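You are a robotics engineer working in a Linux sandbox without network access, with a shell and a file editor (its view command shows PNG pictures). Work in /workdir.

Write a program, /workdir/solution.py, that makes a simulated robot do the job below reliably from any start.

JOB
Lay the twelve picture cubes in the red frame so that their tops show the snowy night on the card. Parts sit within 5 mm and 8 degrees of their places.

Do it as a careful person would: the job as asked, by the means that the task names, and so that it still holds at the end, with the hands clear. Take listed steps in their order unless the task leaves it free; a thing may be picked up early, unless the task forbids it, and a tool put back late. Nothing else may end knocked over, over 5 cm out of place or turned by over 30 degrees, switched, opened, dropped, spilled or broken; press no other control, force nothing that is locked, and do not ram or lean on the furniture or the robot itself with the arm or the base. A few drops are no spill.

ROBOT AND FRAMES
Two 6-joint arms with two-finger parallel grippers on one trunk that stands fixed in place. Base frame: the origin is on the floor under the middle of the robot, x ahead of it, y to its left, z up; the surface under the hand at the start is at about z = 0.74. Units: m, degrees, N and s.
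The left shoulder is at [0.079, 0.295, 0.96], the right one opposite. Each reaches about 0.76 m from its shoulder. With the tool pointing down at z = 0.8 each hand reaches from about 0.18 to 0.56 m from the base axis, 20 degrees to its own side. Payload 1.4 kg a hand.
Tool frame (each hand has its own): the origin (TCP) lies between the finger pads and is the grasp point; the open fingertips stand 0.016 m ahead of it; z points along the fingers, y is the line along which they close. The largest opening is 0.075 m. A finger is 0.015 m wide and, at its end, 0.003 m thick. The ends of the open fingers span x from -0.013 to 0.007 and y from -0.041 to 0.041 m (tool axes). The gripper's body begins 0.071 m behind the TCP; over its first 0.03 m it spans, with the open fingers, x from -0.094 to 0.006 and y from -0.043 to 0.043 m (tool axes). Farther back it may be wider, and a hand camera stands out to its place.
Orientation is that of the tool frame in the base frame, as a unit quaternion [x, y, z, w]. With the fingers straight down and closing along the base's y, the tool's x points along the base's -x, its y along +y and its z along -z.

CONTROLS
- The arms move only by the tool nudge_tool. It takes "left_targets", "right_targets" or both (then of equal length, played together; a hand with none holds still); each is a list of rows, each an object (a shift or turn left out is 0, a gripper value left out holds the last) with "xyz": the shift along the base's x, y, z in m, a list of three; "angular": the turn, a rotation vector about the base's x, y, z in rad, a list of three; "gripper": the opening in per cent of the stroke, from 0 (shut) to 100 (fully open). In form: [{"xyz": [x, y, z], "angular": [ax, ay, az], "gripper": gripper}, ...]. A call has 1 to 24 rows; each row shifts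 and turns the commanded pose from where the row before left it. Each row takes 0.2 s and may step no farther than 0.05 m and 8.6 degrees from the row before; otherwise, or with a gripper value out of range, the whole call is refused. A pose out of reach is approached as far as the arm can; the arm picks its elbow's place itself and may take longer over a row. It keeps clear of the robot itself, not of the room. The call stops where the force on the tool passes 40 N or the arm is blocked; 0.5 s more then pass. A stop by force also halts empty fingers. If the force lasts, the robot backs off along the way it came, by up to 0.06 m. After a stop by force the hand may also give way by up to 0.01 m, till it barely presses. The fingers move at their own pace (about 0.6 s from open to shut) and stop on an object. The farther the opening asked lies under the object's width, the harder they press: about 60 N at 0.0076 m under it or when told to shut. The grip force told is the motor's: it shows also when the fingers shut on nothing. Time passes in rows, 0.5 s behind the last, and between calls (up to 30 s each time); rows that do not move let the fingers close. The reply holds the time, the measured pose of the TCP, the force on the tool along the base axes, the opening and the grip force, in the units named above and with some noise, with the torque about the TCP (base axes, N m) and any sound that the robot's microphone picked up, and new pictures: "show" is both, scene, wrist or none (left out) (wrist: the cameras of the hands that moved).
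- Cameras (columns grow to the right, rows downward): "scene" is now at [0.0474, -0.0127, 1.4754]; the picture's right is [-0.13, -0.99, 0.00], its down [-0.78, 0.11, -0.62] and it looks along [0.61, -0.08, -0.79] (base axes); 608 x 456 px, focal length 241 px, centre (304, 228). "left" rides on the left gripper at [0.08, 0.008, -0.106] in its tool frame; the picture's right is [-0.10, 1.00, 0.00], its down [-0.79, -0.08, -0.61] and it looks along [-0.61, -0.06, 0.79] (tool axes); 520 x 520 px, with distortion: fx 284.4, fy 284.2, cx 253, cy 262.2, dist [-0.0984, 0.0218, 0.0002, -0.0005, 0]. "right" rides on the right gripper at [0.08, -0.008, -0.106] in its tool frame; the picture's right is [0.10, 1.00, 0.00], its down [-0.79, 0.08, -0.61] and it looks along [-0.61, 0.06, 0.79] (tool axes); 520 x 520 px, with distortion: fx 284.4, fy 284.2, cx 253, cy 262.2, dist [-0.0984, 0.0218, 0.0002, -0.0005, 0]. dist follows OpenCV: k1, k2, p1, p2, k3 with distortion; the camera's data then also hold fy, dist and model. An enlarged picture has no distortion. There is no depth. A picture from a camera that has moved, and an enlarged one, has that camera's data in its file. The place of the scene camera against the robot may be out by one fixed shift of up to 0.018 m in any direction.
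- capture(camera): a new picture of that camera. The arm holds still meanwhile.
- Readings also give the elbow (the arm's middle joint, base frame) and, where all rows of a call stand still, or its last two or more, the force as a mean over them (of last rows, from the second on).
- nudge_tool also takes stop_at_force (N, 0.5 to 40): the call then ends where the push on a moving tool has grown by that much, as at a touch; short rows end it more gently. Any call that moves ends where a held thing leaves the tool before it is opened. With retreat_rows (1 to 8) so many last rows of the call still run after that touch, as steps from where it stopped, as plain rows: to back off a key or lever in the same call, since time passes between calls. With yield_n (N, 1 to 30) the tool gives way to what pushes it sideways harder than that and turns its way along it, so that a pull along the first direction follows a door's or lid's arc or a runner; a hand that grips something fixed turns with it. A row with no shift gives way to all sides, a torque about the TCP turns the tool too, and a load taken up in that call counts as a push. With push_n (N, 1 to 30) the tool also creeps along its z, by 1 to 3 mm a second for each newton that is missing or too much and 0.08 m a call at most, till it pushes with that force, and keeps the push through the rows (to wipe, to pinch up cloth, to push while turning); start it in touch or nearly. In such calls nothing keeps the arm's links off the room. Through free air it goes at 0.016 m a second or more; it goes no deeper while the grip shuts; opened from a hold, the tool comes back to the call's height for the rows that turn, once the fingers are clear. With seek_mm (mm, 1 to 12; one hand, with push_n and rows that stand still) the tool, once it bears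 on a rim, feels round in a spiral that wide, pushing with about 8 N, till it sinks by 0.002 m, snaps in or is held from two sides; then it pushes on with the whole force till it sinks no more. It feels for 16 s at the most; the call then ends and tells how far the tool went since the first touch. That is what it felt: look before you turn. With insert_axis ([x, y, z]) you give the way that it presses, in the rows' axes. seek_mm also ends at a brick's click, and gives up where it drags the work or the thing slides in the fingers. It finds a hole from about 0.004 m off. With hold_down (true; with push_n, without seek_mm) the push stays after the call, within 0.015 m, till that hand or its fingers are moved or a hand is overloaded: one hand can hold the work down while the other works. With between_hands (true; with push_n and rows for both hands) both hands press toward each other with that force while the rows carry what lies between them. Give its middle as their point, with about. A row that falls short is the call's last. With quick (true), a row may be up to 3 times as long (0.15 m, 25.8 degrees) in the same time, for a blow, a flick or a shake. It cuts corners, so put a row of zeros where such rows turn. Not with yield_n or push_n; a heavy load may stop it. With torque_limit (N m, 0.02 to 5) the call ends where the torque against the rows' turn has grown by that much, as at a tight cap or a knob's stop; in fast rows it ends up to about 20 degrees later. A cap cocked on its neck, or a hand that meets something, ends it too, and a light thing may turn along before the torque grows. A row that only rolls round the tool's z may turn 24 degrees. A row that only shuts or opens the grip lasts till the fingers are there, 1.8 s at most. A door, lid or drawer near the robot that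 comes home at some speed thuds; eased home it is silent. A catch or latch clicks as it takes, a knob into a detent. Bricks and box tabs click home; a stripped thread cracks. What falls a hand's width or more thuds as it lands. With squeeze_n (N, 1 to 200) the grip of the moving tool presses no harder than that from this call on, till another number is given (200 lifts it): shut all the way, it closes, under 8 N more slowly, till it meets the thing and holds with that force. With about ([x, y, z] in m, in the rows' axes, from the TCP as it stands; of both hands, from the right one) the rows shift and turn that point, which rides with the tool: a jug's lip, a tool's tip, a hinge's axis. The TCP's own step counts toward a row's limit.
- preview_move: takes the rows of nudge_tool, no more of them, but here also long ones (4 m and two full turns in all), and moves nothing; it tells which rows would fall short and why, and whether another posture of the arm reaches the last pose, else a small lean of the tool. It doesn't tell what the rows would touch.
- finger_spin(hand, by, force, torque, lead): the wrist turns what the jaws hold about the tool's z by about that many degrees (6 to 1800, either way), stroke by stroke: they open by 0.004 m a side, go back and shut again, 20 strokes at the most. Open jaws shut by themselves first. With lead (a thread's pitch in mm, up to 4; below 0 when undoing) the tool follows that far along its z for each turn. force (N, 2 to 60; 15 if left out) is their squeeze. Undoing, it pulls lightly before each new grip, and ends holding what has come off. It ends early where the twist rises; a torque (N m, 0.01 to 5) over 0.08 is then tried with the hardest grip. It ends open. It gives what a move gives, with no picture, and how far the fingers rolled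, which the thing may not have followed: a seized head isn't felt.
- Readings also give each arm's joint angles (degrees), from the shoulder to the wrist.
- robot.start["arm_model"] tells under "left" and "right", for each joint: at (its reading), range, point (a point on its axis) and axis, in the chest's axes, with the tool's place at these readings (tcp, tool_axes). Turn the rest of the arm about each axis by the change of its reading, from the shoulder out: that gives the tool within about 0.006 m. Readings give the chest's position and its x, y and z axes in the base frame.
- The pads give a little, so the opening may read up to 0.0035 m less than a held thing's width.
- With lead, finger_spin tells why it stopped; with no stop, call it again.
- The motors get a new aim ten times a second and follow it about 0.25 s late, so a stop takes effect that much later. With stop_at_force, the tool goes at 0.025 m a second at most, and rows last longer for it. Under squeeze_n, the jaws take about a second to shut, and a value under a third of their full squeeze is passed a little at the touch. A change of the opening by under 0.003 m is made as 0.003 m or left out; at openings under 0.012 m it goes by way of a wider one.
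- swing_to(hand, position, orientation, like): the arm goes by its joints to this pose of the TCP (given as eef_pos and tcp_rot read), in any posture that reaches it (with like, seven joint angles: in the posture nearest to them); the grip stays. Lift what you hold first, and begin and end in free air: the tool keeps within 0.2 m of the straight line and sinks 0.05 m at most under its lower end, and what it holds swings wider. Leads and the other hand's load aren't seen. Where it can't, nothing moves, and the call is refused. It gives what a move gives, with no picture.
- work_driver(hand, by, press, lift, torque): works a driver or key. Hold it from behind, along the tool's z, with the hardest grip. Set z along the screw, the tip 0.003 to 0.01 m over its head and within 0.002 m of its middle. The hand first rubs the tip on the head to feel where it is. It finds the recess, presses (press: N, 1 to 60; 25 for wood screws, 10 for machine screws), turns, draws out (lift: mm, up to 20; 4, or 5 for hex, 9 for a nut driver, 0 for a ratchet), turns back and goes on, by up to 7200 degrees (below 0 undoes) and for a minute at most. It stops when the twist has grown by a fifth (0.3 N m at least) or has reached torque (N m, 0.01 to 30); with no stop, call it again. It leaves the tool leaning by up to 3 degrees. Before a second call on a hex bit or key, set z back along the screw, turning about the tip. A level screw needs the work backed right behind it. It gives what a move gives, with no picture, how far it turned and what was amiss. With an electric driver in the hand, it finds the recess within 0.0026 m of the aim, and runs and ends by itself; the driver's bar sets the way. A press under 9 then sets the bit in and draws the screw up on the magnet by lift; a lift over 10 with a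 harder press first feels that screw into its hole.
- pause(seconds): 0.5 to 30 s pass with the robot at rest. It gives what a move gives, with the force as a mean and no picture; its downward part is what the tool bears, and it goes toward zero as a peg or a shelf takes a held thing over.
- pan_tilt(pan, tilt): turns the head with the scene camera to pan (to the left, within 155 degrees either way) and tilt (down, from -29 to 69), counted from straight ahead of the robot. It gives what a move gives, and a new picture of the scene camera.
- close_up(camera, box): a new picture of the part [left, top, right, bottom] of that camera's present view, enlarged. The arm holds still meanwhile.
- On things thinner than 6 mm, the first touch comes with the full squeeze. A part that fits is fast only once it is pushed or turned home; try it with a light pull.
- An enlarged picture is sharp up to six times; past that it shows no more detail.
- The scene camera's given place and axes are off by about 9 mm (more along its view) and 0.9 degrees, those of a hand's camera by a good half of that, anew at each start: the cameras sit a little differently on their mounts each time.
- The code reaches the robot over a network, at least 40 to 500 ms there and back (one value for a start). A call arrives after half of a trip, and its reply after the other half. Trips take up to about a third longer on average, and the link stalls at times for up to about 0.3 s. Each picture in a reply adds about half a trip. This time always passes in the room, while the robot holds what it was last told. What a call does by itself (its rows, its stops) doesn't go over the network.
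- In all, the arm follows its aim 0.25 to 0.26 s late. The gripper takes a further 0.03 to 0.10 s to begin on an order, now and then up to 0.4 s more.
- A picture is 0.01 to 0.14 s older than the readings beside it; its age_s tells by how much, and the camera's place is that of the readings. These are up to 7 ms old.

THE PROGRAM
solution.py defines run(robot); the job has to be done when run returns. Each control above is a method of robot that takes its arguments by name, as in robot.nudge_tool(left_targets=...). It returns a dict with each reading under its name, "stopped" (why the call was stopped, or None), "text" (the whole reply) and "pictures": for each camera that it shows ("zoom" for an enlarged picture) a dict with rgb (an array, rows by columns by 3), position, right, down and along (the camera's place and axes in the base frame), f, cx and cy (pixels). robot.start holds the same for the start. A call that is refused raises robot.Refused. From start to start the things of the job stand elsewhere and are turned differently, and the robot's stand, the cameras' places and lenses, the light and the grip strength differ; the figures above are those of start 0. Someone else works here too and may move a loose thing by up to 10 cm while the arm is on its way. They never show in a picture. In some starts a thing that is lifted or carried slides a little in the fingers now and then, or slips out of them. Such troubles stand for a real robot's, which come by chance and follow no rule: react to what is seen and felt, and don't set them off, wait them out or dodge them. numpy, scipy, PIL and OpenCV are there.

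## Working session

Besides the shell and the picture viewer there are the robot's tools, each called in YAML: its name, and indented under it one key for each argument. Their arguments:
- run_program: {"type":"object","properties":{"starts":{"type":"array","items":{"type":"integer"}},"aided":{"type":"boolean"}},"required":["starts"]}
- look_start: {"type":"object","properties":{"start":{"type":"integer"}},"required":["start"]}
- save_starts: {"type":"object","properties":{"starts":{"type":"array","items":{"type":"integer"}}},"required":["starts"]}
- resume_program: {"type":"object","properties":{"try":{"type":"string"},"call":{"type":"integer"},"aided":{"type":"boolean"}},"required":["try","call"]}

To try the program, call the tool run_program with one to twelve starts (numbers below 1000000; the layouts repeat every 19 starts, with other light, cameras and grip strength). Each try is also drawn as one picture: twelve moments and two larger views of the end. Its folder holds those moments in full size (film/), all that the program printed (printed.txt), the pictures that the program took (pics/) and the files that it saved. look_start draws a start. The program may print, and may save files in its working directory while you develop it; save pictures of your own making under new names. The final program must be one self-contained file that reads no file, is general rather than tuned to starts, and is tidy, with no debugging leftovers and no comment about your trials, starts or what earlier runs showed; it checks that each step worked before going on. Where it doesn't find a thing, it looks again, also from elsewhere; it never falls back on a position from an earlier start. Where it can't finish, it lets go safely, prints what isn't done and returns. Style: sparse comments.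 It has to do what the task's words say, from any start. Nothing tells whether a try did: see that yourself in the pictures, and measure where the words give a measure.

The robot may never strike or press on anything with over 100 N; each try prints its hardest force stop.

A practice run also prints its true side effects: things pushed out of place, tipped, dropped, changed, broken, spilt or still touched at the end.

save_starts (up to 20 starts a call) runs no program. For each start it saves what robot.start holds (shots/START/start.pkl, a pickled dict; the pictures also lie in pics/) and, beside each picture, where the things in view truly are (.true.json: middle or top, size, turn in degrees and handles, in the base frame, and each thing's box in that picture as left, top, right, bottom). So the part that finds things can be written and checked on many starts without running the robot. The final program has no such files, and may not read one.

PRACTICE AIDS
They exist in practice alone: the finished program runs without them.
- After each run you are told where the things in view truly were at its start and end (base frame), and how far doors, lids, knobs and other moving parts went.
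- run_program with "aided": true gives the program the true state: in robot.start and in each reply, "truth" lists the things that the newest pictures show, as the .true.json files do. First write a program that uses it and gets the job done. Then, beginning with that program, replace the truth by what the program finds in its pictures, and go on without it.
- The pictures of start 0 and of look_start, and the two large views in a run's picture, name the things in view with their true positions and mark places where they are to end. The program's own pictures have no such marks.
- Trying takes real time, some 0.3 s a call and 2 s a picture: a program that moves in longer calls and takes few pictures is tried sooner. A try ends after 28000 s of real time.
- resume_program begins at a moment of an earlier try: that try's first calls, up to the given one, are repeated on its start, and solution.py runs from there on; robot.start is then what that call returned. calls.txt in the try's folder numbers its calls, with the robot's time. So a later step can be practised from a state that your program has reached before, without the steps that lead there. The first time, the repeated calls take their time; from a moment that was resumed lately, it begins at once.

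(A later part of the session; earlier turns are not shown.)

```bash
cd /workdir && cat src/b_vision.py
```

```text
# ---------------------------------------------------------------- pictures

class View:
    """A picture with its camera's model; T is the camera's pose in the base frame."""

    def __init__(self, picture, T=None, balance=1.0):
        self.rgb = picture["rgb"].astype(np.float32) * np.float32(balance)
        self.f = np.array([picture["f"], picture.get("fy", picture["f"])])
        self.c = np.array([picture["cx"], picture["cy"]]) - 0.5
        self.dist = picture.get("dist", np.zeros(5))
        self.size = np.array(self.rgb.shape[1::-1])
        self.T = camera_pose(picture) if T is None else T
        self.free = np.ones(self.rgb.shape[:2], np.uint8)

    @property
    def eye(self):
        return self.T[:3, 3]

    def project(self, P):
        C = (P - self.eye) @ self.T[:3, :3]
        z = np.maximum(C[..., 2], 1e-3)
        x, y = C[..., 0] / z, C[..., 1] / z
        k1, k2, p1, p2, k3 = self.dist
        r = np.minimum(x * x + y * y, 3.0)
        g = 1 + r * (k1 + r * (k2 + r * k3))
        return self.c + self.f * np.stack([x * g + 2 * p1 * x * y + p2 * (r + 2 * x * x),
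                                           y * g + 2 * p2 * x * y + p1 * (r + 2 * y * y)], -1)

    def ray(self, uv):
        K = np.array([[self.f[0], 0, self.c[0]], [0, self.f[1], self.c[1]], [0, 0, 1]])
        xy = cv2.undistortPoints(np.reshape(uv, (-1, 1, 2)).astype(float), K, np.array(self.dist, float))
        return unit(np.c_[xy[:, 0], np.ones(len(xy))]) @ self.T[:3, :3].T

    def contains(self, uv, margin=0):
        at = np.clip(uv, 0, self.size - 1).astype(int)
        return ((uv >= margin) & (uv <= self.size - 1 - margin)).all(-1) & (self.free[at[..., 1], at[..., 0]] > 0)

    def sample(self, uv, image=None):
        uv = np.clip(uv, -9999, 9999).astype(np.float32)
        return cv2.remap(self.rgb if image is None else image, uv[..., 0], uv[..., 1], cv2.INTER_LINEAR)

    def px_per_m(self, p):
        return self.f[0] / max((p - self.eye) @ self.T[:3, 2], 0.02)

    def top_view(self, xs, ys, z):
        return self.sample(self.project(grid(xs, ys, [z]).reshape(len(xs), len(ys), 3)))


def camera_pose(picture):
    R = np.c_[picture["right"], picture["down"], picture["along"]]
    return pose(Rotation.from_matrix(R).as_matrix(), picture["position"])


def stitch(pictures, f=1200.0):
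    """One picture out of enlarged parts of the same view."""
    corners = np.array([[(-p["cx"] / p["f"], -p["cy"] / p["f"]),
                         ((p["rgb"].shape[1] - p["cx"]) / p["f"], (p["rgb"].shape[0] - p["cy"]) / p["f"])]
                        for p in pictures]) * f
    low, high = corners[:, 0].min(0) + 2, corners[:, 1].max(0) - 2
    w, h = (high - low).astype(int)
    rgb = np.zeros((h, w, 3), np.uint8)
    for p in pictures:
        s = f / p["f"]
        A = np.c_[np.eye(2) * s, -low - 0.5 - (np.array([p["cx"], p["cy"]]) - 0.5) * s]
        cv2.warpAffine(p["rgb"], A, (w, h), dst=rgb, borderMode=cv2.BORDER_TRANSPARENT)
    return dict(pictures[0], rgb=rgb, f=f, fy=f, cx=-low[0], cy=-low[1])


def blur(image, sigma):
    return cv2.GaussianBlur(image, (0, 0), sigma)


def redness(c):
    return (c[..., 0] - np.maximum(c[..., 1], c[..., 2])) / (c.sum(-1) + 20)


def chroma(c):
    return np.stack([c[..., 0] - c[..., 1], (c[..., 0] + c[..., 1] - 2 * c[..., 2]) / 1.7], -1)


def likeness(seen, printed):
    """Near 1 where shade or glare could make the printed colour look like the seen one."""
    a, b = chroma(seen), chroma(printed)
    gain = np.clip((a * b).sum(-1) / ((b * b).sum(-1) + 1), 0.35, 1.15)
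    dark = np.maximum(0.5 * printed.mean(-1) - seen.mean(-1), 0)
    return np.exp(-0.5 * ((norm(a - gain[..., None] * b) / (16 + 0.12 * norm(b))) ** 2 + (dark / 20) ** 2))


def table_colour(view, centre, radius=0.22):
    steps = span(radius, 0.005)
    c = view.top_view(centre[0] + steps, centre[1] + steps, TABLE).reshape(-1, 3)
    c = c[(c.min(1) > 70) & (c.max(1) < 253) & (c.min(1) > 0.68 * c.max(1))]
    return np.median(c, 0)


# ---------------------------------------------------------------- fitting models to edges

class Edges:
    """Points on a model's edges: place, direction, the way to their inner side, colours on both sides."""

    def __init__(self, P, along, inward, inner=np.nan, outer=np.nan, rim=False):
        n = len(P)
        self.rows = np.hstack([np.broadcast_to(a, (n, 3)) for a in (P, along, inward, inner, outer)]
                              + [np.full((n, 1), float(rim))])


def join(parts):
    return np.vstack([e.rows for e in parts] + [np.zeros((0, 16))])


def place_edges(T, rows):
    out = rows.copy()
    out[:, :3] = apply(T, rows[:, :3])
    out[:, 3:9] = (rows[:, 3:9].reshape(-1, 3) @ T[:3, :3].T).reshape(-1, 6)
    return out


def match_edges(view, rows, reach, cubes):
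    """Looks across each edge point for its edge in the picture: pixel, normal, weight."""
    P = rows[:, :3]
    uv = view.project(P)
    along = unit(view.project(P + MM * rows[:, 3:6]) - uv)
    normal = np.c_[along[:, 1], -along[:, 0]]
    normal *= np.where(((view.project(P + MM * rows[:, 6:9]) - uv) * normal).sum(1) > 0, -1, 1)[:, None]
    s = span(reach + 2.5, 0.5)
    line = uv[:, None] + s[:, None] * normal[:, None]
    profile = sum(view.sample(line + k * along[:, None]) for k in (-1, 0, 1)) / 3
    slope = norm(profile[:, 2:] - profile[:, :-2])
    before, here, after = slope[:, 3:-5], slope[:, 4:-4], slope[:, 5:-3]
    inner, outer = profile[:, 1:-9], profile[:, 9:-1]
    score = here / (here + 12) * (here >= before) * (here >= after) * (here > 4)
    for seen, printed in ((inner, rows[:, None, 9:12]), (outer, rows[:, None, 12:15])):
        known = ~np.isnan(printed[:, 0, 0])
        score[known] *= likeness(seen[known], printed[known])
    score[known] *= (unit(inner[known] - outer[known]) * unit(rows[known, None, 9:12] - printed[known])).sum(-1) > 0.6
    rim = rows[:, 15] > 0
    score[rim] *= (redness(inner[rim]) > 0.2) & (redness(outer[rim]) < 0.18) & (outer[rim][..., 0] > 75)
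    j = np.argmax(score * np.exp(-0.5 * (s[5:-5] / reach) ** 2), 1)
    i = np.arange(len(j))
    a, b, c = before[i, j], here[i, j], after[i, j]
    at = s[j + 5] + 0.25 * np.clip((a - c) / np.minimum(a - 2 * b + c, -1e-6), -1, 1)
    visible = view.contains(uv, 4) & ~hidden(view.eye, P, cubes)
    weight = np.where(visible & (score[i, j] > 0.12), score[i, j], 0)
    return uv + at[:, None] * normal, normal, weight, visible


def pose_jacobian(view, P, normal, origin):
    """How the pixel's distance along the normal changes with a shift and a turn about the origin."""
    uv = view.project(P)
    g = np.stack([((view.project(P + 1e-5 * e) - uv) * normal).sum(1) for e in np.eye(3)], 1) / 1e-5
    return np.c_[g, np.cross(P - origin, g)]


def spread(shift, turn, axes=np.eye(3)):
    """Information matrix of a pose that is known to within these shifts (mm) and turns (degrees)."""
    A = np.kron(np.eye(2), axes)
    return A @ np.diag(np.r_[np.ones(3) * shift * MM, np.ones(3) * turn * DEG] ** -2.0) @ A.T


class Fit:
    def __init__(self, T, support, info, riders=()):
        self.T, self.support, self.info, self.riders = T, support, info, riders


def fit_model(view, model, T, prior, reaches, cubes=(), centre=None, riders=()):
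    """Moves a model until its edges lie on the picture's.

    Riders are (pose in the model, edges, information): cubes that lie on it and may be a little off.
    """
    centre = T if centre is None else centre
    poses = [r[0] for r in riders]
    n = 6 + 3 * len(riders)
    flat = [0, 1, 5]
    support, info = 0.0, np.zeros((6, 6))
    for reach in reaches:
        local = [model(apply(inv(T), view.eye))] + [r[1](apply(inv(T @ X), view.eye)) for r, X in zip(riders, poses)]
        owner = np.concatenate([np.full(len(rows), k) for k, rows in enumerate(local)])

        def placed():
            return np.vstack([place_edges(T @ X, rows) for X, rows in zip([np.eye(4)] + poses, local)])

        if not len(owner):
            break
        uv, normal, weight, visible = match_edges(view, placed(), reach, list(cubes) + [T @ X for X in poses])
        for scale in (0.6 * reach, 0.35 * reach, 0.2 * reach):
            P = placed()[:, :3]
            r = ((view.project(P) - uv) * normal).sum(1)
            J = np.zeros((len(P), n))
            J[:, :6] = pose_jacobian(view, P, normal, T[:3, 3])
            H, b = np.zeros((n, n)), np.zeros(n)
            H[:6, :6], b[:6] = prior, prior @ offset(centre, T)
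            for k, X in enumerate(poses):
                mine, cols = owner == k + 1, slice(6 + 3 * k, 9 + 3 * k)
                g = J[mine, :3] @ T[:3, :3]
                J[mine, cols] = np.c_[g, np.cross(apply(inv(T), P[mine]) - X[:3, 3], g)][:, flat]
                H[cols, cols] = riders[k][2][np.ix_(flat, flat)]
                b[cols] = H[cols, cols] @ offset(riders[k][0], X)[flat]
            w = 0.35 * weight / (1 + (r / max(scale, 0.5)) ** 2) ** 2
            H += J.T @ (w[:, None] * J)
            step = -np.linalg.solve(H, b + J.T @ (w * r))
            T = moved(T, step[:3], step[3:6])
            poses = [moved(X, (d[0], d[1], 0), d[2] * EZ) for X, d in zip(poses, step[6:].reshape(-1, 3))]
        support = ((weight > 0) & (np.abs(r) < 1.2)).sum() / max(visible.sum(), 20)
        info = np.linalg.inv(np.linalg.inv(H)[:6, :6]) - prior
    if len(owner): log('draw', uv=view.project(placed()[visible, :3]), good=((weight > 0) & (np.abs(r) < 1.2))[visible])  #dev
    return Fit(T, support, info, poses)


# ---------------------------------------------------------------- the frame

def frame_edges(eye):
    """The outline of the frame's red walls as seen from the eye."""
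    parts = []
    for axis in (0, 1):
        for sign in (-1, 1):
            out, along = sign * np.eye(3)[axis], np.eye(3)[1 - axis]
            far = eye @ out
            if far < INNER[axis]:
                inside = INNER[axis], FLOOR + 0.3 * MM
            elif far - INNER[axis] < eye[2] - RIM + CHAMFER:
                inside = INNER[axis], RIM - CHAMFER
            else:
                inside = INNER[axis] + CHAMFER, RIM
            outside = OUTER[axis], FLOOR if far > OUTER[axis] else RIM
            for (d, z), length, way in ((outside, OUTER[1 - axis] - 2 * MM, -out),
                                        (inside, INNER[1 - axis] - 5 * MM, out)):
                t = np.linspace(-length, length, 45)[:, None]
                parts.append(Edges(d * out + z * EZ + t * along, along, way + 0.01 * EZ, rim=True))
    return join(parts)


def search_frame(view, centre, radius, yaws, allowed=None):
    """Coarse pose of the frame: where a ring of its size covers the most red."""
    step, n = 0.003, 48
    xs, ys = (c + span(r + n * step, step) for c, r in zip(centre, np.ones(2) * radius))
    red = (redness(view.top_view(xs, ys, TABLE + RIM - 4 * MM)) > 0.22).astype(np.float32)
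    if allowed is not None:
        red *= allowed(grid(xs, ys, [TABLE + RIM])).reshape(red.shape)
    cells = grid(span(n * step, step), span(n * step, step), [0])
    best = (-1.0, None)
    for yaw in yaws:
        d = (np.abs(cells @ spin(2, yaw))[:, :2] - (OUTER + INNER) / 2).max(1)
        ring = np.abs(d) < 7 * MM
        kernel = (ring - 0.5 * ((np.abs(d) > 16 * MM) & (np.abs(d) < 26 * MM))) / ring.sum()
        score = cv2.matchTemplate(red, kernel.reshape(2 * n + 1, -1).astype(np.float32), cv2.TM_CCORR)
        i, j = np.unravel_index(score.argmax(), score.shape)
        if score[i, j] > best[0]:
            best = (score[i, j], flat_poses([xs[i + n], ys[j + n], yaw], TABLE))
    return best


def label_marks(view, F):
    """How much white print lies on the frame's near (-y) and far (+y) wall."""
    out = []
    for sign in (-1, 1):
        ys = sign * np.linspace(INNER[1] + 4 * MM, OUTER[1] - 2 * MM, 7)
        P = apply(F, grid(span(0.05, 0.5 * MM), ys, [RIM]))
        c = view.sample(view.project(P)[None])[0]
        out.append(float(np.mean((redness(c) < 0.15) & (c.min(1) > 100))))
    return out


# ---------------------------------------------------------------- the card

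def find_card(view):
    """The corners (top left, then clockwise) of the gold-bordered picture on the card."""
    c = blur(view.rgb, 0.8)
    s = c.sum(-1) + 30
    night = ((c[..., 2] - np.maximum(c[..., 0], c[..., 1])) / s > 0.13).astype(np.uint8)
    gold = (np.minimum(c[..., 0], 1.15 * c[..., 1]) - c[..., 2]) / s
    n, labels, stats, _ = cv2.connectedComponentsWithStats(cv2.morphologyEx(night, cv2.MORPH_CLOSE, np.ones((7, 7))))
    if n < 2:
        return None
    sky = labels == 1 + stats[1:, cv2.CC_STAT_AREA].argmax()
    n, labels, stats, _ = cv2.connectedComponentsWithStats((gold > 0.17).astype(np.uint8))
    near = np.setdiff1d(labels[cv2.dilate(sky.astype(np.uint8), np.ones((9, 9))) > 0], [0])
    if not len(near):
        return None
    border = near[np.argmax(stats[near, cv2.CC_STAT_WIDTH] * stats[near, cv2.CC_STAT_HEIGHT])]
    hull = cv2.convexHull(np.argwhere(labels == border)[:, ::-1].astype(np.float32))[:, 0]
    quad = np.array([hull[np.argmax(hull @ d)] for d in ((-1, -1), (1, -1), (1, 1), (-1, 1))], float)
    for reach in (7, 3):
        lines = []
        for a, b in zip(quad, np.roll(quad, -1, 0)):
            if norm(b - a) < 80:
                return None
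            out = unit(np.array([b[1] - a[1], a[0] - b[0]]))
            base = a + np.linspace(0.04, 0.96, 80)[:, None] * (b - a)
            steps = span(reach, 0.25)
            blue = view.sample(base[:, None] + steps[:, None] * out, c[..., 2] - c[..., 0] * 0.5)
            rise = (blue[:, 4:] - blue[:, :-4]) * (view.sample(base[:, None] + (steps[2:-2] - 2)[:, None] * out, gold) > 0.1)
            points = (base + steps[2:-2][rise.argmax(1)][:, None] * out)[rise.max(1) > 6]
            if len(points) < 40:
                return None
            vx, vy, x, y = cv2.fitLine(points.astype(np.float32), cv2.DIST_WELSCH, 0.7, 0.01, 0.01)[:, 0]
            lines.append(np.cross([x, y, 1], [x + vx, y + vy, 1]).astype(float))
        meets = np.cross(np.roll(lines, 1, 0), lines)
        quad = meets[:, :2] / meets[:, 2:]
    return quad


def card_pose(view, quad):
    """Pose of the card's picture: x to its right, y up it, z out of it."""
    corners = np.c_[np.array([(-1, 1), (1, 1), (1, -1), (-1, -1)]) * CARD_PICTURE / 2, np.zeros(4)]
    K = np.array([[view.f[0], 0, view.c[0]], [0, view.f[1], view.c[1]], [0, 0, 1]])
    _, turn, shift = cv2.solvePnP(corners, quad, K, None, flags=cv2.SOLVEPNP_IPPE)
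    turn, shift = cv2.solvePnPRefineLM(corners, quad, K, None, turn, shift)
    return view.T @ pose(rot(turn[:, 0]), shift[:, 0])


class Tiles:
    """The card's picture cut into its twelve squares, numbered row by row from the top left."""

    def __init__(self, view, quad):
        size = np.array([COLS, ROWS]) * TILE_PX
        H = cv2.getPerspectiveTransform(quad.astype(np.float32),
                                        (np.array([(0, 0), (1, 0), (1, 1), (0, 1)]) * size - 0.5).astype(np.float32))
        picture = cv2.warpPerspective(view.rgb, H, tuple(size), flags=cv2.INTER_CUBIC).clip(0, 255)
        self.images = []
        for r, c in grid(range(ROWS), range(COLS)):
            inside = picture[r * TILE_PX + 2:(r + 1) * TILE_PX - 2, c * TILE_PX + 2:(c + 1) * TILE_PX - 2]
            self.images.append(cv2.copyMakeBorder(inside, 2, 2, 2, 2, cv2.BORDER_REPLICATE))
        self.edges = [self.print_edges(image) for image in self.images]
        turned = [traits(np.rot90(image, k).copy()) for image in self.images for k in range(4)]
        self.traits = [np.reshape(rows, (len(self.images), 4, -1)) for rows in zip(*turned)]

    @staticmethod
    def print_edges(image):
        soft = blur(image, 0.8)
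        gx, gy = (cv2.Sobel(soft, cv2.CV_32F, *d) / 8 for d in ((1, 0), (0, 1)))
        angle = 0.5 * np.arctan2(2 * (gx * gy).sum(-1), (gx * gx - gy * gy).sum(-1))
        n = np.stack([np.cos(angle), np.sin(angle)], -1).astype(np.float32)
        slope = norm(gx * n[..., :1] + gy * n[..., 1:])
        uv = grid(range(TILE_PX), range(TILE_PX))[:, ::-1].reshape(TILE_PX, TILE_PX, 2).astype(np.float32)

        def beside(source, d):
            return cv2.remap(source, uv + d * n, None, cv2.INTER_LINEAR, borderMode=cv2.BORDER_REPLICATE)

        a, c = beside(slope, -1), beside(slope, 1)
        peak = (slope > 16) & (slope >= a) & (slope >= c) & (np.abs(uv - TILE_PX / 2 + 0.5).max(-1) < TILE_PX / 2 - 3)
        at = uv + n * 0.5 * np.clip((a - c) / np.minimum(a - 2 * slope + c, -1e-6), -1, 1)[..., None]
        _, pick = np.unique((uv[peak] // 3) @ (1, TILE_PX), return_index=True)
        xy = ((at[peak][pick] + 0.5) / TILE_PX - 0.5) * (EDGE, -EDGE)
        out = np.c_[n[peak][pick] * (1, -1), np.zeros(len(pick))]
        return Edges(np.c_[xy, np.full(len(xy), HALF)], np.cross(EZ, out), -out,
                     beside(image, -2)[peak][pick], beside(image, 2)[peak][pick])

    def model(self, tile, top_only=False):
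        """The edges of the cube that carries this tile on its z face."""
        def edges(eye):
            if tile is None or (eye[2] - HALF) / norm(eye - HALF * EZ) < 0.3:
                return join([] if top_only else cube_outline(eye))
            return join([self.edges[tile]] + cube_outline(eye, self.images[tile], top_only))
        return edges

    def scores(self, face):
        """How well a face's picture agrees with each tile in each of its four turns (1 at best)."""
        score = 1.0
        for a, b, noise in zip(traits(face), self.traits, (2, 4)):
            score = score * np.maximum(b @ a, 0) / np.sqrt((a @ a + noise ** 2 * a.size) * (b * b).sum(-1))
        return score

    def search(self, view, T, tile, radius, yaws):
        """Slides and turns a cube's pose in the plane of its z face to where the picture is most like the tile."""
        step = EDGE / SMALL_PX
        margin = round(radius / step)
        pattern = detail(cv2.resize(self.images[tile], (SMALL_PX, SMALL_PX), interpolation=cv2.INTER_AREA))[1:-1, 1:-1]
        found = []
        for yaw in yaws:
            X = T @ pose(spin(2, yaw))
            image = detail(face_image(view, X, SMALL_PX + 2 * margin, step))[1:-1, 1:-1]
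            _, score, _, (i, j) = cv2.minMaxLoc(cv2.matchTemplate(image, pattern, cv2.TM_CCOEFF_NORMED))
            found.append((score, X @ pose(p=((i - margin) * step, (margin - j) * step, 0))))
        return max(found, key=lambda f: f[0])[1]


def detail(image):
    """A picture's hues, and its brightness without the slow changes that glare and shade bring."""
    image = blur(image, 0.7)
    light = image.mean(-1)
    return np.dstack([chroma(image), 1.5 * (light - blur(light, 4))]).astype(np.float32)


def traits(face):
    """A face's pattern and its hues."""
    small = detail(cv2.resize(face, (SMALL_PX, SMALL_PX), interpolation=cv2.INTER_AREA))[1:-1, 1:-1]
    return (small - small.mean((0, 1))).ravel(), small[..., :2].ravel()


# ---------------------------------------------------------------- cubes

CUBE_EDGES = [(sa * np.eye(3)[a], sb * np.eye(3)[b], np.eye(3)[3 - a - b])
              for a, b in ((2, 0), (2, 1), (0, 1)) for sa in (-1, 1) for sb in (-1, 1)]
CORNERS = box_corners([HALF] * 3)
MATCH = 0.54
EDGE_ENDS = np.array([[np.argmin(norm(CORNERS - HALF * (a + b + s * t))) for s in (-1, 1)] for a, b, t in CUBE_EDGES])
EDGE_FACES = np.array([(a, b) for a, b, _ in CUBE_EDGES])


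def cube_outline(eye, image=None, top_only=False):
    parts = []
    for a, b, along in CUBE_EDGES:
        fa, fb = ((eye @ n - HALF) / norm(eye) for n in (a, b))
        printed = image is not None and a[2] > 0
        if max(fa, fb) <= 0 or (top_only and not printed) or 0 < min(fa, fb) < 0.07:
            continue
        P = (HALF - 0.3 * MM) * (a + b) + np.linspace(-0.9, 0.9, 16)[:, None] * HALF * along
        colour = np.nan
        if printed:
            px = ((P[:, :2] * (1, -1) / EDGE + 0.5) * TILE_PX).astype(int).clip(2, TILE_PX - 3)
            colour = image[px[:, 1], px[:, 0]]
        parts.append(Edges(P, along, -b if printed or fa > fb else -a, colour))
    return parts


def face_image(view, T, size=TILE_PX, step=EDGE / TILE_PX):
    t = (np.arange(size) - (size - 1) / 2) * step
    P = grid(-t, t, [HALF])[:, [1, 0, 2]]
    return view.sample(view.project(apply(T, P)).reshape(size, size, 2))


def facing(view, T):
    return unit(view.eye - apply(T, HALF * EZ)) @ T[:3, 2]


def outline_scores(view, poses, tolerance=1.5 * MM):
    """For each cube pose, how much of its outline the picture shows (0 to 1)."""
    uv = view.project(apply(poses, CORNERS))
    low = np.clip(uv.min((0, 1)) - 12, 0, view.size - 20).astype(int)
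    high = np.clip(uv.max((0, 1)) + 12, low + 20, view.size).astype(int)
    zoom = min(1.0, 1.2 / (tolerance * view.px_per_m(poses[:, :3, 3].mean(0))))
    part = cv2.resize(view.rgb[low[1]:high[1], low[0]:high[0]], None, fx=zoom, fy=zoom, interpolation=cv2.INTER_AREA)
    uv = ((uv - low + 0.5) * zoom).astype(np.float32)
    gx, gy = (cv2.Sobel(blur(part, 0.7), cv2.CV_32F, *d) / 8 for d in ((1, 0), (0, 1)))
    slopes = np.array([norm(gx * math.cos(a) + gy * math.sin(a)) for a in np.arange(12) * math.pi / 12])
    maps = np.maximum(slopes - 2 * np.roll(slopes, 6, 0), 0)
    maps = np.pad(maps / (maps + 6), ((0, 0), (1, 1), (1, 1)))
    eye = apply(inv(poses), view.eye)
    seen = (np.einsum("efk,nk->nef", EDGE_FACES, eye) > HALF).any(2)
    a, d = uv[:, EDGE_ENDS[:, 0]], uv[:, EDGE_ENDS[:, 1]] - uv[:, EDGE_ENDS[:, 0]]
    way = np.round(np.arctan2(d[..., 1], d[..., 0]) * 12 / math.pi + 6).astype(int) % 12
    total = 0
    for t in np.linspace(0.1, 0.9, 7):
        p = (a + t * d + 1).astype(int)
        total = total + maps[way, p[..., 1].clip(0, maps.shape[1] - 1), p[..., 0].clip(0, maps.shape[2] - 1)]
    weight = seen * np.sqrt(norm(d))
    return (total * weight).sum(1) / (7 * weight.sum(1))


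def peaks(poses, scores, count, apart=0.012, turned=20 * DEG):
    """The best poses that differ from one another."""
    out, scores = [], scores.copy()
    while len(out) < count and scores.max() > 0:
        k = scores.argmax()
        out.append((scores[k], poses[k]))
        close = np.flatnonzero(norm(poses[:, :3, 3] - poses[k, :3, 3]) < apart)
        alike = np.abs(poses[k, :3, :3].T @ poses[close, :3, :3]).max(1).min(1) > math.cos(turned)
        scores[close[alike]] = 0
    return out


class Sighting:
    """A cube in a picture. If its tile is known, the pose's z face carries it, with y up the picture."""

    def __init__(self, T, tile, match, support, info):
        self.T, self.tile, self.match, self.support, self.info = T, tile, match, support, info

    @property
    def merit(self):
        return self.support + (self.match if self.tile is not None else 0)


def fit_cube(view, tiles, T, tile, prior, cubes=(), centre=None, reach=3 * MM):
    px = max(2.5, reach * view.px_per_m(T[:3, 3]))
    centre = None if centre is None else named_like(centre, T)
    fit = fit_model(view, tiles.model(tile), T, prior, (px, max(2, 0.6 * px), 2), cubes, centre)
    match = 0.0
    if tile is not None and facing(view, fit.T) > 0.12:
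        match = tiles.scores(face_image(view, fit.T))[tile, 0]
    return Sighting(fit.T, tile, match, fit.support, fit.info)


def locate_cube(view, tiles, guess, tile, prior, radius, turn, cubes=()):
    """Finds a known cube that may have slid by the radius and turned about the upright."""
    best = fit_cube(view, tiles, guess, tile, prior, cubes)
    if best.support < 0.8:
        shifts = grid(span(radius, 0.002), span(radius, 0.002), span(turn, 4 * DEG))
        poses = pose(spin(2, shifts[:, 2]) @ guess[:3, :3], guess[:3, 3] + shifts * (1, 1, 0))
        starts = [T for _, T in peaks(poses, outline_scores(view, poses), 4, 0.005, 7 * DEG)]
        if tile is not None and guess[2, 2] > 0.9:
            starts.append(tiles.search(view, guess, tile, radius, span(turn, 4 * DEG)))
        best = max([best] + [fit_cube(view, tiles, T, tile, prior, cubes) for T in starts], key=lambda s: s.merit)
    return best


def read_cube(view, tiles, T, prior, cubes=(), centre=None, reach=3 * MM):
    """Fits a cube near the pose, and finds the card's tile on it if a face in view has one."""
    best = fit_cube(view, tiles, T, None, prior, cubes, centre, reach)
    guesses = []
    for R in FACES:
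        X = best.T @ pose(R)
        if facing(view, X) > 0.15:
            scores = tiles.scores(face_image(view, X))
            guesses += [(scores[t, k], t, X @ pose(spin(2, k * math.pi / 2))) for t, k in np.argwhere(scores > 0.25)]
    for _, tile, X in sorted(guesses, key=lambda g: -g[0])[:3]:
        tried = fit_cube(view, tiles, X, int(tile), prior, cubes, T if centre is None else centre)
        if tried.match > max(MATCH, best.match):
            best = tried
    return best


# ---------------------------------------------------------------- the table

def table_parts(view, colour):
    """The table's outline in the picture, and a mask of what lies on it."""
    c = blur(view.rgb, 1.0)
    shade = c.sum(-1) / colour.sum()
    d = chroma(c / (shade[..., None] + 0.01) - colour) / colour.sum()
    slope = norm(cv2.morphologyEx(c, cv2.MORPH_GRADIENT, np.ones((3, 3))))
    bare = (norm(d) < 0.028) & (shade > 0.5) & (shade < 1.3) & (slope < 14)
    _, labels, stats, _ = cv2.connectedComponentsWithStats(cv2.morphologyEx(bare.astype(np.uint8), cv2.MORPH_OPEN,
                                                                            np.ones((5, 5))))
    bare = (labels == 1 + stats[1:, cv2.CC_STAT_AREA].argmax()).astype(np.uint8)
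    outline = cv2.convexHull(cv2.findNonZero(bare))
    return outline[:, 0], cv2.fillConvexPoly(np.zeros_like(bare), outline, 1) & (1 - bare)


def paint(mask, view, P, value, grow=0):
    hull = cv2.convexHull(view.project(P).round().clip(-9999, 9999).astype(np.int32))
    cv2.fillConvexPoly(mask, hull, value)
    if grow:
        cv2.polylines(mask, [hull], True, value, 2 * grow)


def on_plane(view, uv, z):
    rays = view.ray(uv)
    return view.eye + rays * ((z - view.eye[2]) / rays[:, 2:])


def flat_candidates(view, clutter, z):
    """Likely poses of cubes that lie flat, their middles at height z, within the masked parts."""
    inside = cv2.distanceTransform(clutter, cv2.DIST_L2, 3)
    xs, ys = np.arange(0.15, 0.86, 0.0025), np.arange(-0.75, 0.75, 0.0025)
    P = grid(xs, ys, [z]).reshape(len(xs), len(ys), 3)
    depth = view.sample(view.project(P), inside) * ((P - view.eye) @ view.T[:3, 2]) / view.f[0]
    n, labels = cv2.connectedComponents((depth > 0.012).astype(np.uint8))
    out = []
    for k in range(1, n):
        spots = P[labels == k][:4000, :2]
        yaws = np.arange(0, 90, 6) * DEG
        poses = flat_poses(np.c_[np.repeat(spots, len(yaws), 0), np.tile(yaws, len(spots))], z)
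        out += peaks(poses, outline_scores(view, poses), min(3 + len(spots) // 60, 24))
    return sorted(out, key=lambda c: -c[0])
```

run_program:
  starts: [99,102,103,107,14,15,16,18]
  aided: true

```text
start 99: the program ran to its end; ended at 1048 s after 350 calls; force stops 0; side effects: none; picture: runs/011_start99/film.png
truly, at the start (base frame, m): red cube frame middle [0.483, -0.101, 0.752], turned 35.0 degrees; picture cube middle [0.548, 0.172, 0.76], turned 6.0 degrees; picture cube middle [0.488, -0.465, 0.76], turned -93.0 degrees; picture cube middle [0.342, 0.243, 0.76], turned 50.0 degrees; picture cube middle [0.463, 0.064, 0.76], turned 115.0 degrees; picture cube middle [0.25, -0.268, 0.76], turned 14.0 degrees; picture cube middle [0.502, 0.366, 0.76], turned 165.0 degrees; picture cube middle [0.544, -0.553, 0.76], turned 42.0 degrees; picture cube middle [0.327, -0.293, 0.76], turned -75.0 degrees; picture cube middle [0.347, 0.098, 0.76], turned -111.0 degrees; picture cube middle [0.65, 0.153, 0.76], turned -74.0 degrees; picture cube middle [0.639, -0.4, 0.76], turned -83.0 degrees; picture cube middle [0.478, -0.294, 0.76], turned 57.0 degrees
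truly, at the end (base frame, m): red cube frame middle [0.483, -0.101, 0.752], turned 35.0 degrees; picture cube middle [0.413, -0.103, 0.769], turned 35.0 degrees; picture cube middle [0.446, -0.08, 0.769], turned 35.0 degrees; picture cube middle [0.479, -0.057, 0.769], turned 35.0 degrees; picture cube middle [0.512, -0.034, 0.769], turned 35.0 degrees; picture cube middle [0.436, -0.136, 0.769], turned 35.0 degrees; picture cube middle [0.469, -0.113, 0.769], turned 35.0 degrees; picture cube middle [0.502, -0.09, 0.769], turned 35.0 degrees; picture cube middle [0.535, -0.067, 0.769], turned 35.0 degrees; picture cube middle [0.459, -0.169, 0.769], turned 35.0 degrees; picture cube middle [0.492, -0.146, 0.769], turned 35.0 degrees; picture cube middle [0.525, -0.123, 0.769], turned 35.0 degrees; picture cube middle [0.558, -0.1, 0.769], turned 35.0 degrees
seated 12 of 12
troubles: [] cpu 29

start 102: the program ran to its end; ended at 449 s after 161 calls; force stops 0; side effects: picture cube is still touched; picture: runs/011_start102/film.png
truly, at the start (base frame, m): red cube frame middle [0.503, -0.201, 0.752], turned -176.0 degrees; picture cube middle [0.429, 0.163, 0.76], turned -165.0 degrees; picture cube middle [0.449, -0.569, 0.76], turned -101.0 degrees; picture cube middle [0.531, -0.074, 0.76], turned -32.0 degrees; picture cube middle [0.536, 0.124, 0.76], turned -75.0 degrees; picture cube middle [0.612, -0.544, 0.76], turned -24.0 degrees; picture cube middle [0.351, -0.045, 0.76], turned 96.0 degrees; picture cube middle [0.315, -0.302, 0.76], turned -90.0 degrees; picture cube middle [0.349, -0.387, 0.76], turned -64.0 degrees; picture cube middle [0.539, 0.0, 0.76], turned -113.0 degrees; picture cube middle [0.465, 0.023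, 0.76], turned -69.0 degrees; picture cube middle [0.626, -0.402, 0.76], turned 110.0 degrees; picture cube middle [0.481, -0.427, 0.76], turned -92.0 degrees
truly, at the end (base frame, m): red cube frame middle [0.503, -0.201, 0.752], turned -176.0 degrees; picture cube middle [0.567, -0.239, 0.769], turned -177.0 degrees; picture cube middle [0.527, -0.24, 0.769], turned -176.0 degrees; picture cube middle [0.486, -0.243, 0.769], turned -176.0 degrees; picture cube middle [0.536, 0.124, 0.76], turned -75.0 degrees; picture cube middle [0.564, -0.197, 0.769], turned -176.0 degrees; picture cube middle [0.421, -0.271, 0.822], turned -173.0 degrees; picture cube middle [0.315, -0.302, 0.76], turned -90.0 degrees; picture cube middle [0.349, -0.387, 0.76], turned -64.0 degrees; picture cube middle [0.539, 0.0, 0.76], turned -113.0 degrees; picture cube middle [0.465, 0.023, 0.76], turned -69.0 degrees; picture cube middle [0.626, -0.402, 0.76], turned 110.0 degrees; picture cube middle [0.481, -0.427, 0.76], turned -92.0 degrees; picture card middle [0.728, -0.11, 0.855], turned -91.0 degrees
seated 4 of 12
troubles: [(152, 'the frame is not where it was'), (153, 'no free spot for the cube in the h'), (154, 'no free spot for the cube in the h'), (155, 'no free spot for the cube in the h'), (156, 'no free spot for the cube in the h'), (157, 'no free spot for the cube in the h'), (158, 'no free spot for the cube in the h'), (159, 'no free spot for the cube in the h'), (160, 'no free spot for the cube in the h'), (161, 'no free spot for the cube in the h')] cpu 14

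start 103: the program ran to its end; ended at 969 s after 390 calls; force stops 0; side effects: none; picture: runs/011_start103/film.png
truly, at the start (base frame, m): red cube frame middle [0.487, -0.003, 0.752], turned -80.0 degrees; picture cube middle [0.552, 0.153, 0.76], turned 130.0 degrees; picture cube middle [0.528, -0.286, 0.76], turned -91.0 degrees; picture cube middle [0.363, 0.178, 0.76], turned -165.0 degrees; picture cube middle [0.518, 0.371, 0.76], turned -159.0 degrees; picture cube middle [0.398, -0.441, 0.76], turned 23.0 degrees; picture cube middle [0.462, 0.173, 0.76], turned 157.0 degrees; picture cube middle [0.624, -0.382, 0.76], turned 11.0 degrees; picture cube middle [0.395, -0.287, 0.76], turned -103.0 degrees; picture cube middle [0.336, 0.251, 0.76], turned -69.0 degrees; picture cube middle [0.555, 0.255, 0.76], turned -97.0 degrees; picture cube middle [0.57, -0.158, 0.76], turned -114.0 degrees; picture cube middle [0.593, -0.258, 0.76], turned 103.0 degrees
truly, at the end (base frame, m): red cube frame middle [0.487, -0.003, 0.752], turned -80.0 degrees; picture cube middle [0.517, 0.062, 0.769], turned -80.0 degrees; picture cube middle [0.525, 0.022, 0.769], turned -80.0 degrees; picture cube middle [0.532, -0.017, 0.769], turned -80.0 degrees; picture cube middle [0.539, -0.056, 0.769], turned -80.0 degrees; picture cube middle [0.478, 0.055, 0.769], turned -80.0 degrees; picture cube middle [0.485, 0.015, 0.769], turned -80.0 degrees; picture cube middle [0.492, -0.024, 0.769], turned -80.0 degrees; picture cube middle [0.5, -0.064, 0.769], turned -80.0 degrees; picture cube middle [0.438, 0.048, 0.769], turned -79.0 degrees; picture cube middle [0.446, 0.008, 0.769], turned -80.0 degrees; picture cube middle [0.452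, -0.032, 0.769], turned -80.0 degrees; picture cube middle [0.46, -0.071, 0.769], turned -80.0 degrees
seated 12 of 12
troubles: [(108, 'the held thing left the tool; the '), (195, 'a cube is not where it was')] cpu 37

start 107: the program ran to its end; ended at 1190 s after 387 calls; force stops 0; side effects: none; picture: runs/011_start107/film.png
truly, at the start (base frame, m): red cube frame middle [0.489, 0.065, 0.752], turned -172.0 degrees; picture cube middle [0.601, 0.198, 0.76], turned -66.0 degrees; picture cube middle [0.35, -0.223, 0.76], turned -61.0 degrees; picture cube middle [0.513, 0.395, 0.76], turned -164.0 degrees; picture cube middle [0.651, 0.306, 0.76], turned 123.0 degrees; picture cube middle [0.567, -0.142, 0.76], turned -98.0 degrees; picture cube middle [0.512, 0.237, 0.76], turned -47.0 degrees; picture cube middle [0.705, -0.323, 0.76], turned 130.0 degrees; picture cube middle [0.527, -0.245, 0.76], turned -61.0 degrees; picture cube middle [0.421, 0.331, 0.76], turned -64.0 degrees; picture cube middle [0.339, 0.179, 0.76], turned 152.0 degrees; picture cube middle [0.324, 0.012, 0.76], turned 52.0 degrees; picture cube middle [0.513, -0.346, 0.76], turned -70.0 degrees
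truly, at the end (base frame, m): red cube frame middle [0.489, 0.065, 0.752], turned -172.0 degrees; picture cube middle [0.556, 0.033, 0.769], turned -172.0 degrees; picture cube middle [0.516, 0.028, 0.769], turned -172.0 degrees; picture cube middle [0.477, 0.022, 0.769], turned -172.0 degrees; picture cube middle [0.437, 0.016, 0.769], turned -172.0 degrees; picture cube middle [0.55, 0.073, 0.769], turned -172.0 degrees; picture cube middle [0.51, 0.067, 0.769], turned -172.0 degrees; picture cube middle [0.471, 0.061, 0.769], turned -172.0 degrees; picture cube middle [0.431, 0.055, 0.769], turned -172.0 degrees; picture cube middle [0.544, 0.113, 0.769], turned -172.0 degrees; picture cube middle [0.504, 0.107, 0.769], turned -171.0 degrees; picture cube middle [0.465, 0.101, 0.769], turned -171.0 degrees; picture cube middle [0.425, 0.095, 0.769], turned -171.0 degrees
seated 12 of 12
troubles: [(304, 'the held thing left the tool; the ')] cpu 32

start 14: the program ran to its end; ended at 968 s after 379 calls; force stops 0; side effects: none; picture: runs/011_start14/film.png
truly, at the start (base frame, m): red cube frame middle [0.507, -0.097, 0.752], turned 168.0 degrees; picture cube middle [0.574, 0.058, 0.76], turned -60.0 degrees; picture cube middle [0.323, -0.385, 0.76], turned -66.0 degrees; picture cube middle [0.638, 0.259, 0.76], turned -8.0 degrees; picture cube middle [0.351, 0.185, 0.76], turned 79.0 degrees; picture cube middle [0.593, -0.361, 0.76], turned -81.0 degrees; picture cube middle [0.474, -0.279, 0.76], turned -83.0 degrees; picture cube middle [0.36, -0.261, 0.76], turned -111.0 degrees; picture cube middle [0.465, -0.368, 0.76], turned -69.0 degrees; picture cube middle [0.356, 0.068, 0.76], turned -112.0 degrees; picture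 cube middle [0.498, 0.163, 0.76], turned -37.0 degrees; picture cube middle [0.313, -0.007, 0.76], turned 171.0 degrees; picture cube middle [0.499, 0.065, 0.76], turned -171.0 degrees
truly, at the end (base frame, m): red cube frame middle [0.507, -0.098, 0.752], turned 168.0 degrees; picture cube middle [0.559, -0.151, 0.769], turned 168.0 degrees; picture cube middle [0.52, -0.142, 0.769], turned 168.0 degrees; picture cube middle [0.481, -0.134, 0.769], turned 168.0 degrees; picture cube middle [0.441, -0.126, 0.769], turned 168.0 degrees; picture cube middle [0.567, -0.112, 0.769], turned 168.0 degrees; picture cube middle [0.528, -0.103, 0.769], turned 168.0 degrees; picture cube middle [0.489, -0.095, 0.769], turned 168.0 degrees; picture cube middle [0.45, -0.087, 0.769], turned 168.0 degrees; picture cube middle [0.576, -0.072, 0.769], turned 168.0 degrees; picture cube middle [0.537, -0.064, 0.769], turned 168.0 degrees; picture cube middle [0.497, -0.056, 0.769], turned 168.0 degrees; picture cube middle [0.457, -0.047, 0.769], turned 168.0 degrees
seated 12 of 12
troubles: [(122, 'a cube is not where it was')] cpu 32

start 15: the program ran to its end; ended at 782 s after 305 calls; force stops 0; side effects: none; picture: runs/011_start15/film.png
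truly, at the start (base frame, m): red cube frame middle [0.34, 0.015, 0.752], turned -39.0 degrees; picture cube middle [0.455, -0.198, 0.76], turned 22.0 degrees; picture cube middle [0.5, -0.273, 0.76], turned -105.0 degrees; picture cube middle [0.503, 0.302, 0.76], turned -72.0 degrees; picture cube middle [0.506, 0.057, 0.76], turned -108.0 degrees; picture cube middle [0.55, -0.13, 0.76], turned -34.0 degrees; picture cube middle [0.509, 0.21, 0.76], turned 159.0 degrees; picture cube middle [0.612, -0.294, 0.76], turned 156.0 degrees; picture cube middle [0.348, -0.286, 0.76], turned -112.0 degrees; picture cube middle [0.377, 0.215, 0.76], turned -119.0 degrees; picture cube middle [0.583, -0.035, 0.76], turned -15.0 degrees; picture cube middle [0.332, -0.196, 0.76], turned 10.0 degrees; picture cube middle [0.595, -0.402, 0.76], turned 155.0 degrees
truly, at the end (base frame, m): red cube frame middle [0.34, 0.015, 0.752], turned -39.0 degrees; picture cube middle [0.32, 0.085, 0.769], turned -39.0 degrees; picture cube middle [0.352, 0.059, 0.769], turned -39.0 degrees; picture cube middle [0.383, 0.034, 0.769], turned -39.0 degrees; picture cube middle [0.414, 0.008, 0.769], turned -39.0 degrees; picture cube middle [0.296, 0.053, 0.769], turned -39.0 degrees; picture cube middle [0.327, 0.028, 0.769], turned -39.0 degrees; picture cube middle [0.358, 0.002, 0.769], turned -39.0 degrees; picture cube middle [0.389, -0.023, 0.769], turned -39.0 degrees; picture cube middle [0.27, 0.022, 0.769], turned -39.0 degrees; picture cube middle [0.301, -0.004, 0.769], turned -39.0 degrees; picture cube middle [0.332, -0.029, 0.769], turned -39.0 degrees; picture cube middle [0.363, -0.054, 0.769], turned -39.0 degrees
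seated 12 of 12
troubles: [(80, 'a cube is not where it was')] cpu 24

start 16: the program ran to its end; ended at 402 s after 174 calls; force stops 0; side effects: none; picture: runs/011_start16/film.png
truly, at the start (base frame, m): red cube frame middle [0.323, 0.086, 0.752], turned -179.0 degrees; picture cube middle [0.503, 0.348, 0.76], turned -120.0 degrees; picture cube middle [0.377, -0.317, 0.76], turned -69.0 degrees; picture cube middle [0.352, 0.299, 0.76], turned 30.0 degrees; picture cube middle [0.506, 0.082, 0.76], turned 14.0 degrees; picture cube middle [0.496, -0.008, 0.76], turned 117.0 degrees; picture cube middle [0.487, -0.165, 0.76], turned 70.0 degrees; picture cube middle [0.52, -0.327, 0.76], turned -128.0 degrees; picture cube middle [0.362, -0.237, 0.76], turned -100.0 degrees; picture cube middle [0.512, 0.226, 0.76], turned -76.0 degrees; picture cube middle [0.247, 0.349, 0.76], turned -33.0 degrees; picture cube middle [0.388, -0.079, 0.76], turned -46.0 degrees; picture cube middle [0.553, -0.416, 0.76], turned 146.0 degrees; picture card middle [0.697, -0.072, 0.855], turned -84.0 degrees
truly, at the end (base frame, m): red cube frame middle [0.324, 0.086, 0.752], turned -179.0 degrees; picture cube middle [0.385, 0.047, 0.769], turned -177.0 degrees; picture cube middle [0.377, -0.317, 0.76], turned -69.0 degrees; picture cube middle [0.352, 0.299, 0.76], turned 30.0 degrees; picture cube middle [0.506, 0.082, 0.76], turned 14.0 degrees; picture cube middle [0.384, 0.089, 0.769], turned -178.0 degrees; picture cube middle [0.487, -0.165, 0.76], turned 70.0 degrees; picture cube middle [0.52, -0.327, 0.76], turned -128.0 degrees; picture cube middle [0.362, -0.237, 0.76], turned -100.0 degrees; picture cube middle [0.384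, 0.129, 0.769], turned -179.0 degrees; picture cube middle [0.152, 0.212, 0.76], turned 116.0 degrees; picture cube middle [0.388, -0.079, 0.76], turned -46.0 degrees; picture cube middle [0.553, -0.416, 0.76], turned 146.0 degrees
seated 3 of 11
troubles: [(81, 'the held thing left the tool; the '), (157, 'the held thing left the tool; the ')] cpu 14

start 18: the program ran to its end; ended at 1019 s after 339 calls; force stops 0; side effects: none; picture: runs/011_start18/film.png
truly, at the start (base frame, m): red cube frame middle [0.491, -0.11, 0.752], turned -87.0 degrees; picture cube middle [0.322, -0.133, 0.76], turned 123.0 degrees; picture cube middle [0.451, -0.471, 0.76], turned -133.0 degrees; picture cube middle [0.571, 0.356, 0.76], turned -43.0 degrees; picture cube middle [0.521, 0.105, 0.76], turned -101.0 degrees; picture cube middle [0.332, -0.457, 0.76], turned -87.0 degrees; picture cube middle [0.502, 0.224, 0.76], turned -69.0 degrees; picture cube middle [0.586, -0.402, 0.76], turned -13.0 degrees; picture cube middle [0.442, -0.367, 0.76], turned -78.0 degrees; picture cube middle [0.44, 0.091, 0.76], turned -123.0 degrees; picture cube middle [0.229, 0.117, 0.76], turned 160.0 degrees; picture cube middle [0.649, -0.21, 0.76], turned -71.0 degrees; picture cube middle [0.383, -0.267, 0.76], turned 12.0 degrees
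truly, at the end (base frame, m): red cube frame middle [0.491, -0.11, 0.752], turned -87.0 degrees; picture cube middle [0.529, -0.047, 0.769], turned -87.0 degrees; picture cube middle [0.531, -0.09, 0.769], turned -87.0 degrees; picture cube middle [0.533, -0.13, 0.769], turned -87.0 degrees; picture cube middle [0.536, -0.169, 0.769], turned -87.0 degrees; picture cube middle [0.489, -0.052, 0.769], turned -87.0 degrees; picture cube middle [0.491, -0.092, 0.769], turned -87.0 degrees; picture cube middle [0.493, -0.132, 0.769], turned -87.0 degrees; picture cube middle [0.496, -0.172, 0.769], turned -87.0 degrees; picture cube middle [0.449, -0.054, 0.769], turned -87.0 degrees; picture cube middle [0.451, -0.094, 0.769], turned -87.0 degrees; picture cube middle [0.453, -0.134, 0.769], turned -87.0 degrees; picture cube middle [0.455, -0.174, 0.769], turned -87.0 degrees
seated 12 of 12
troubles: [] cpu 27
```

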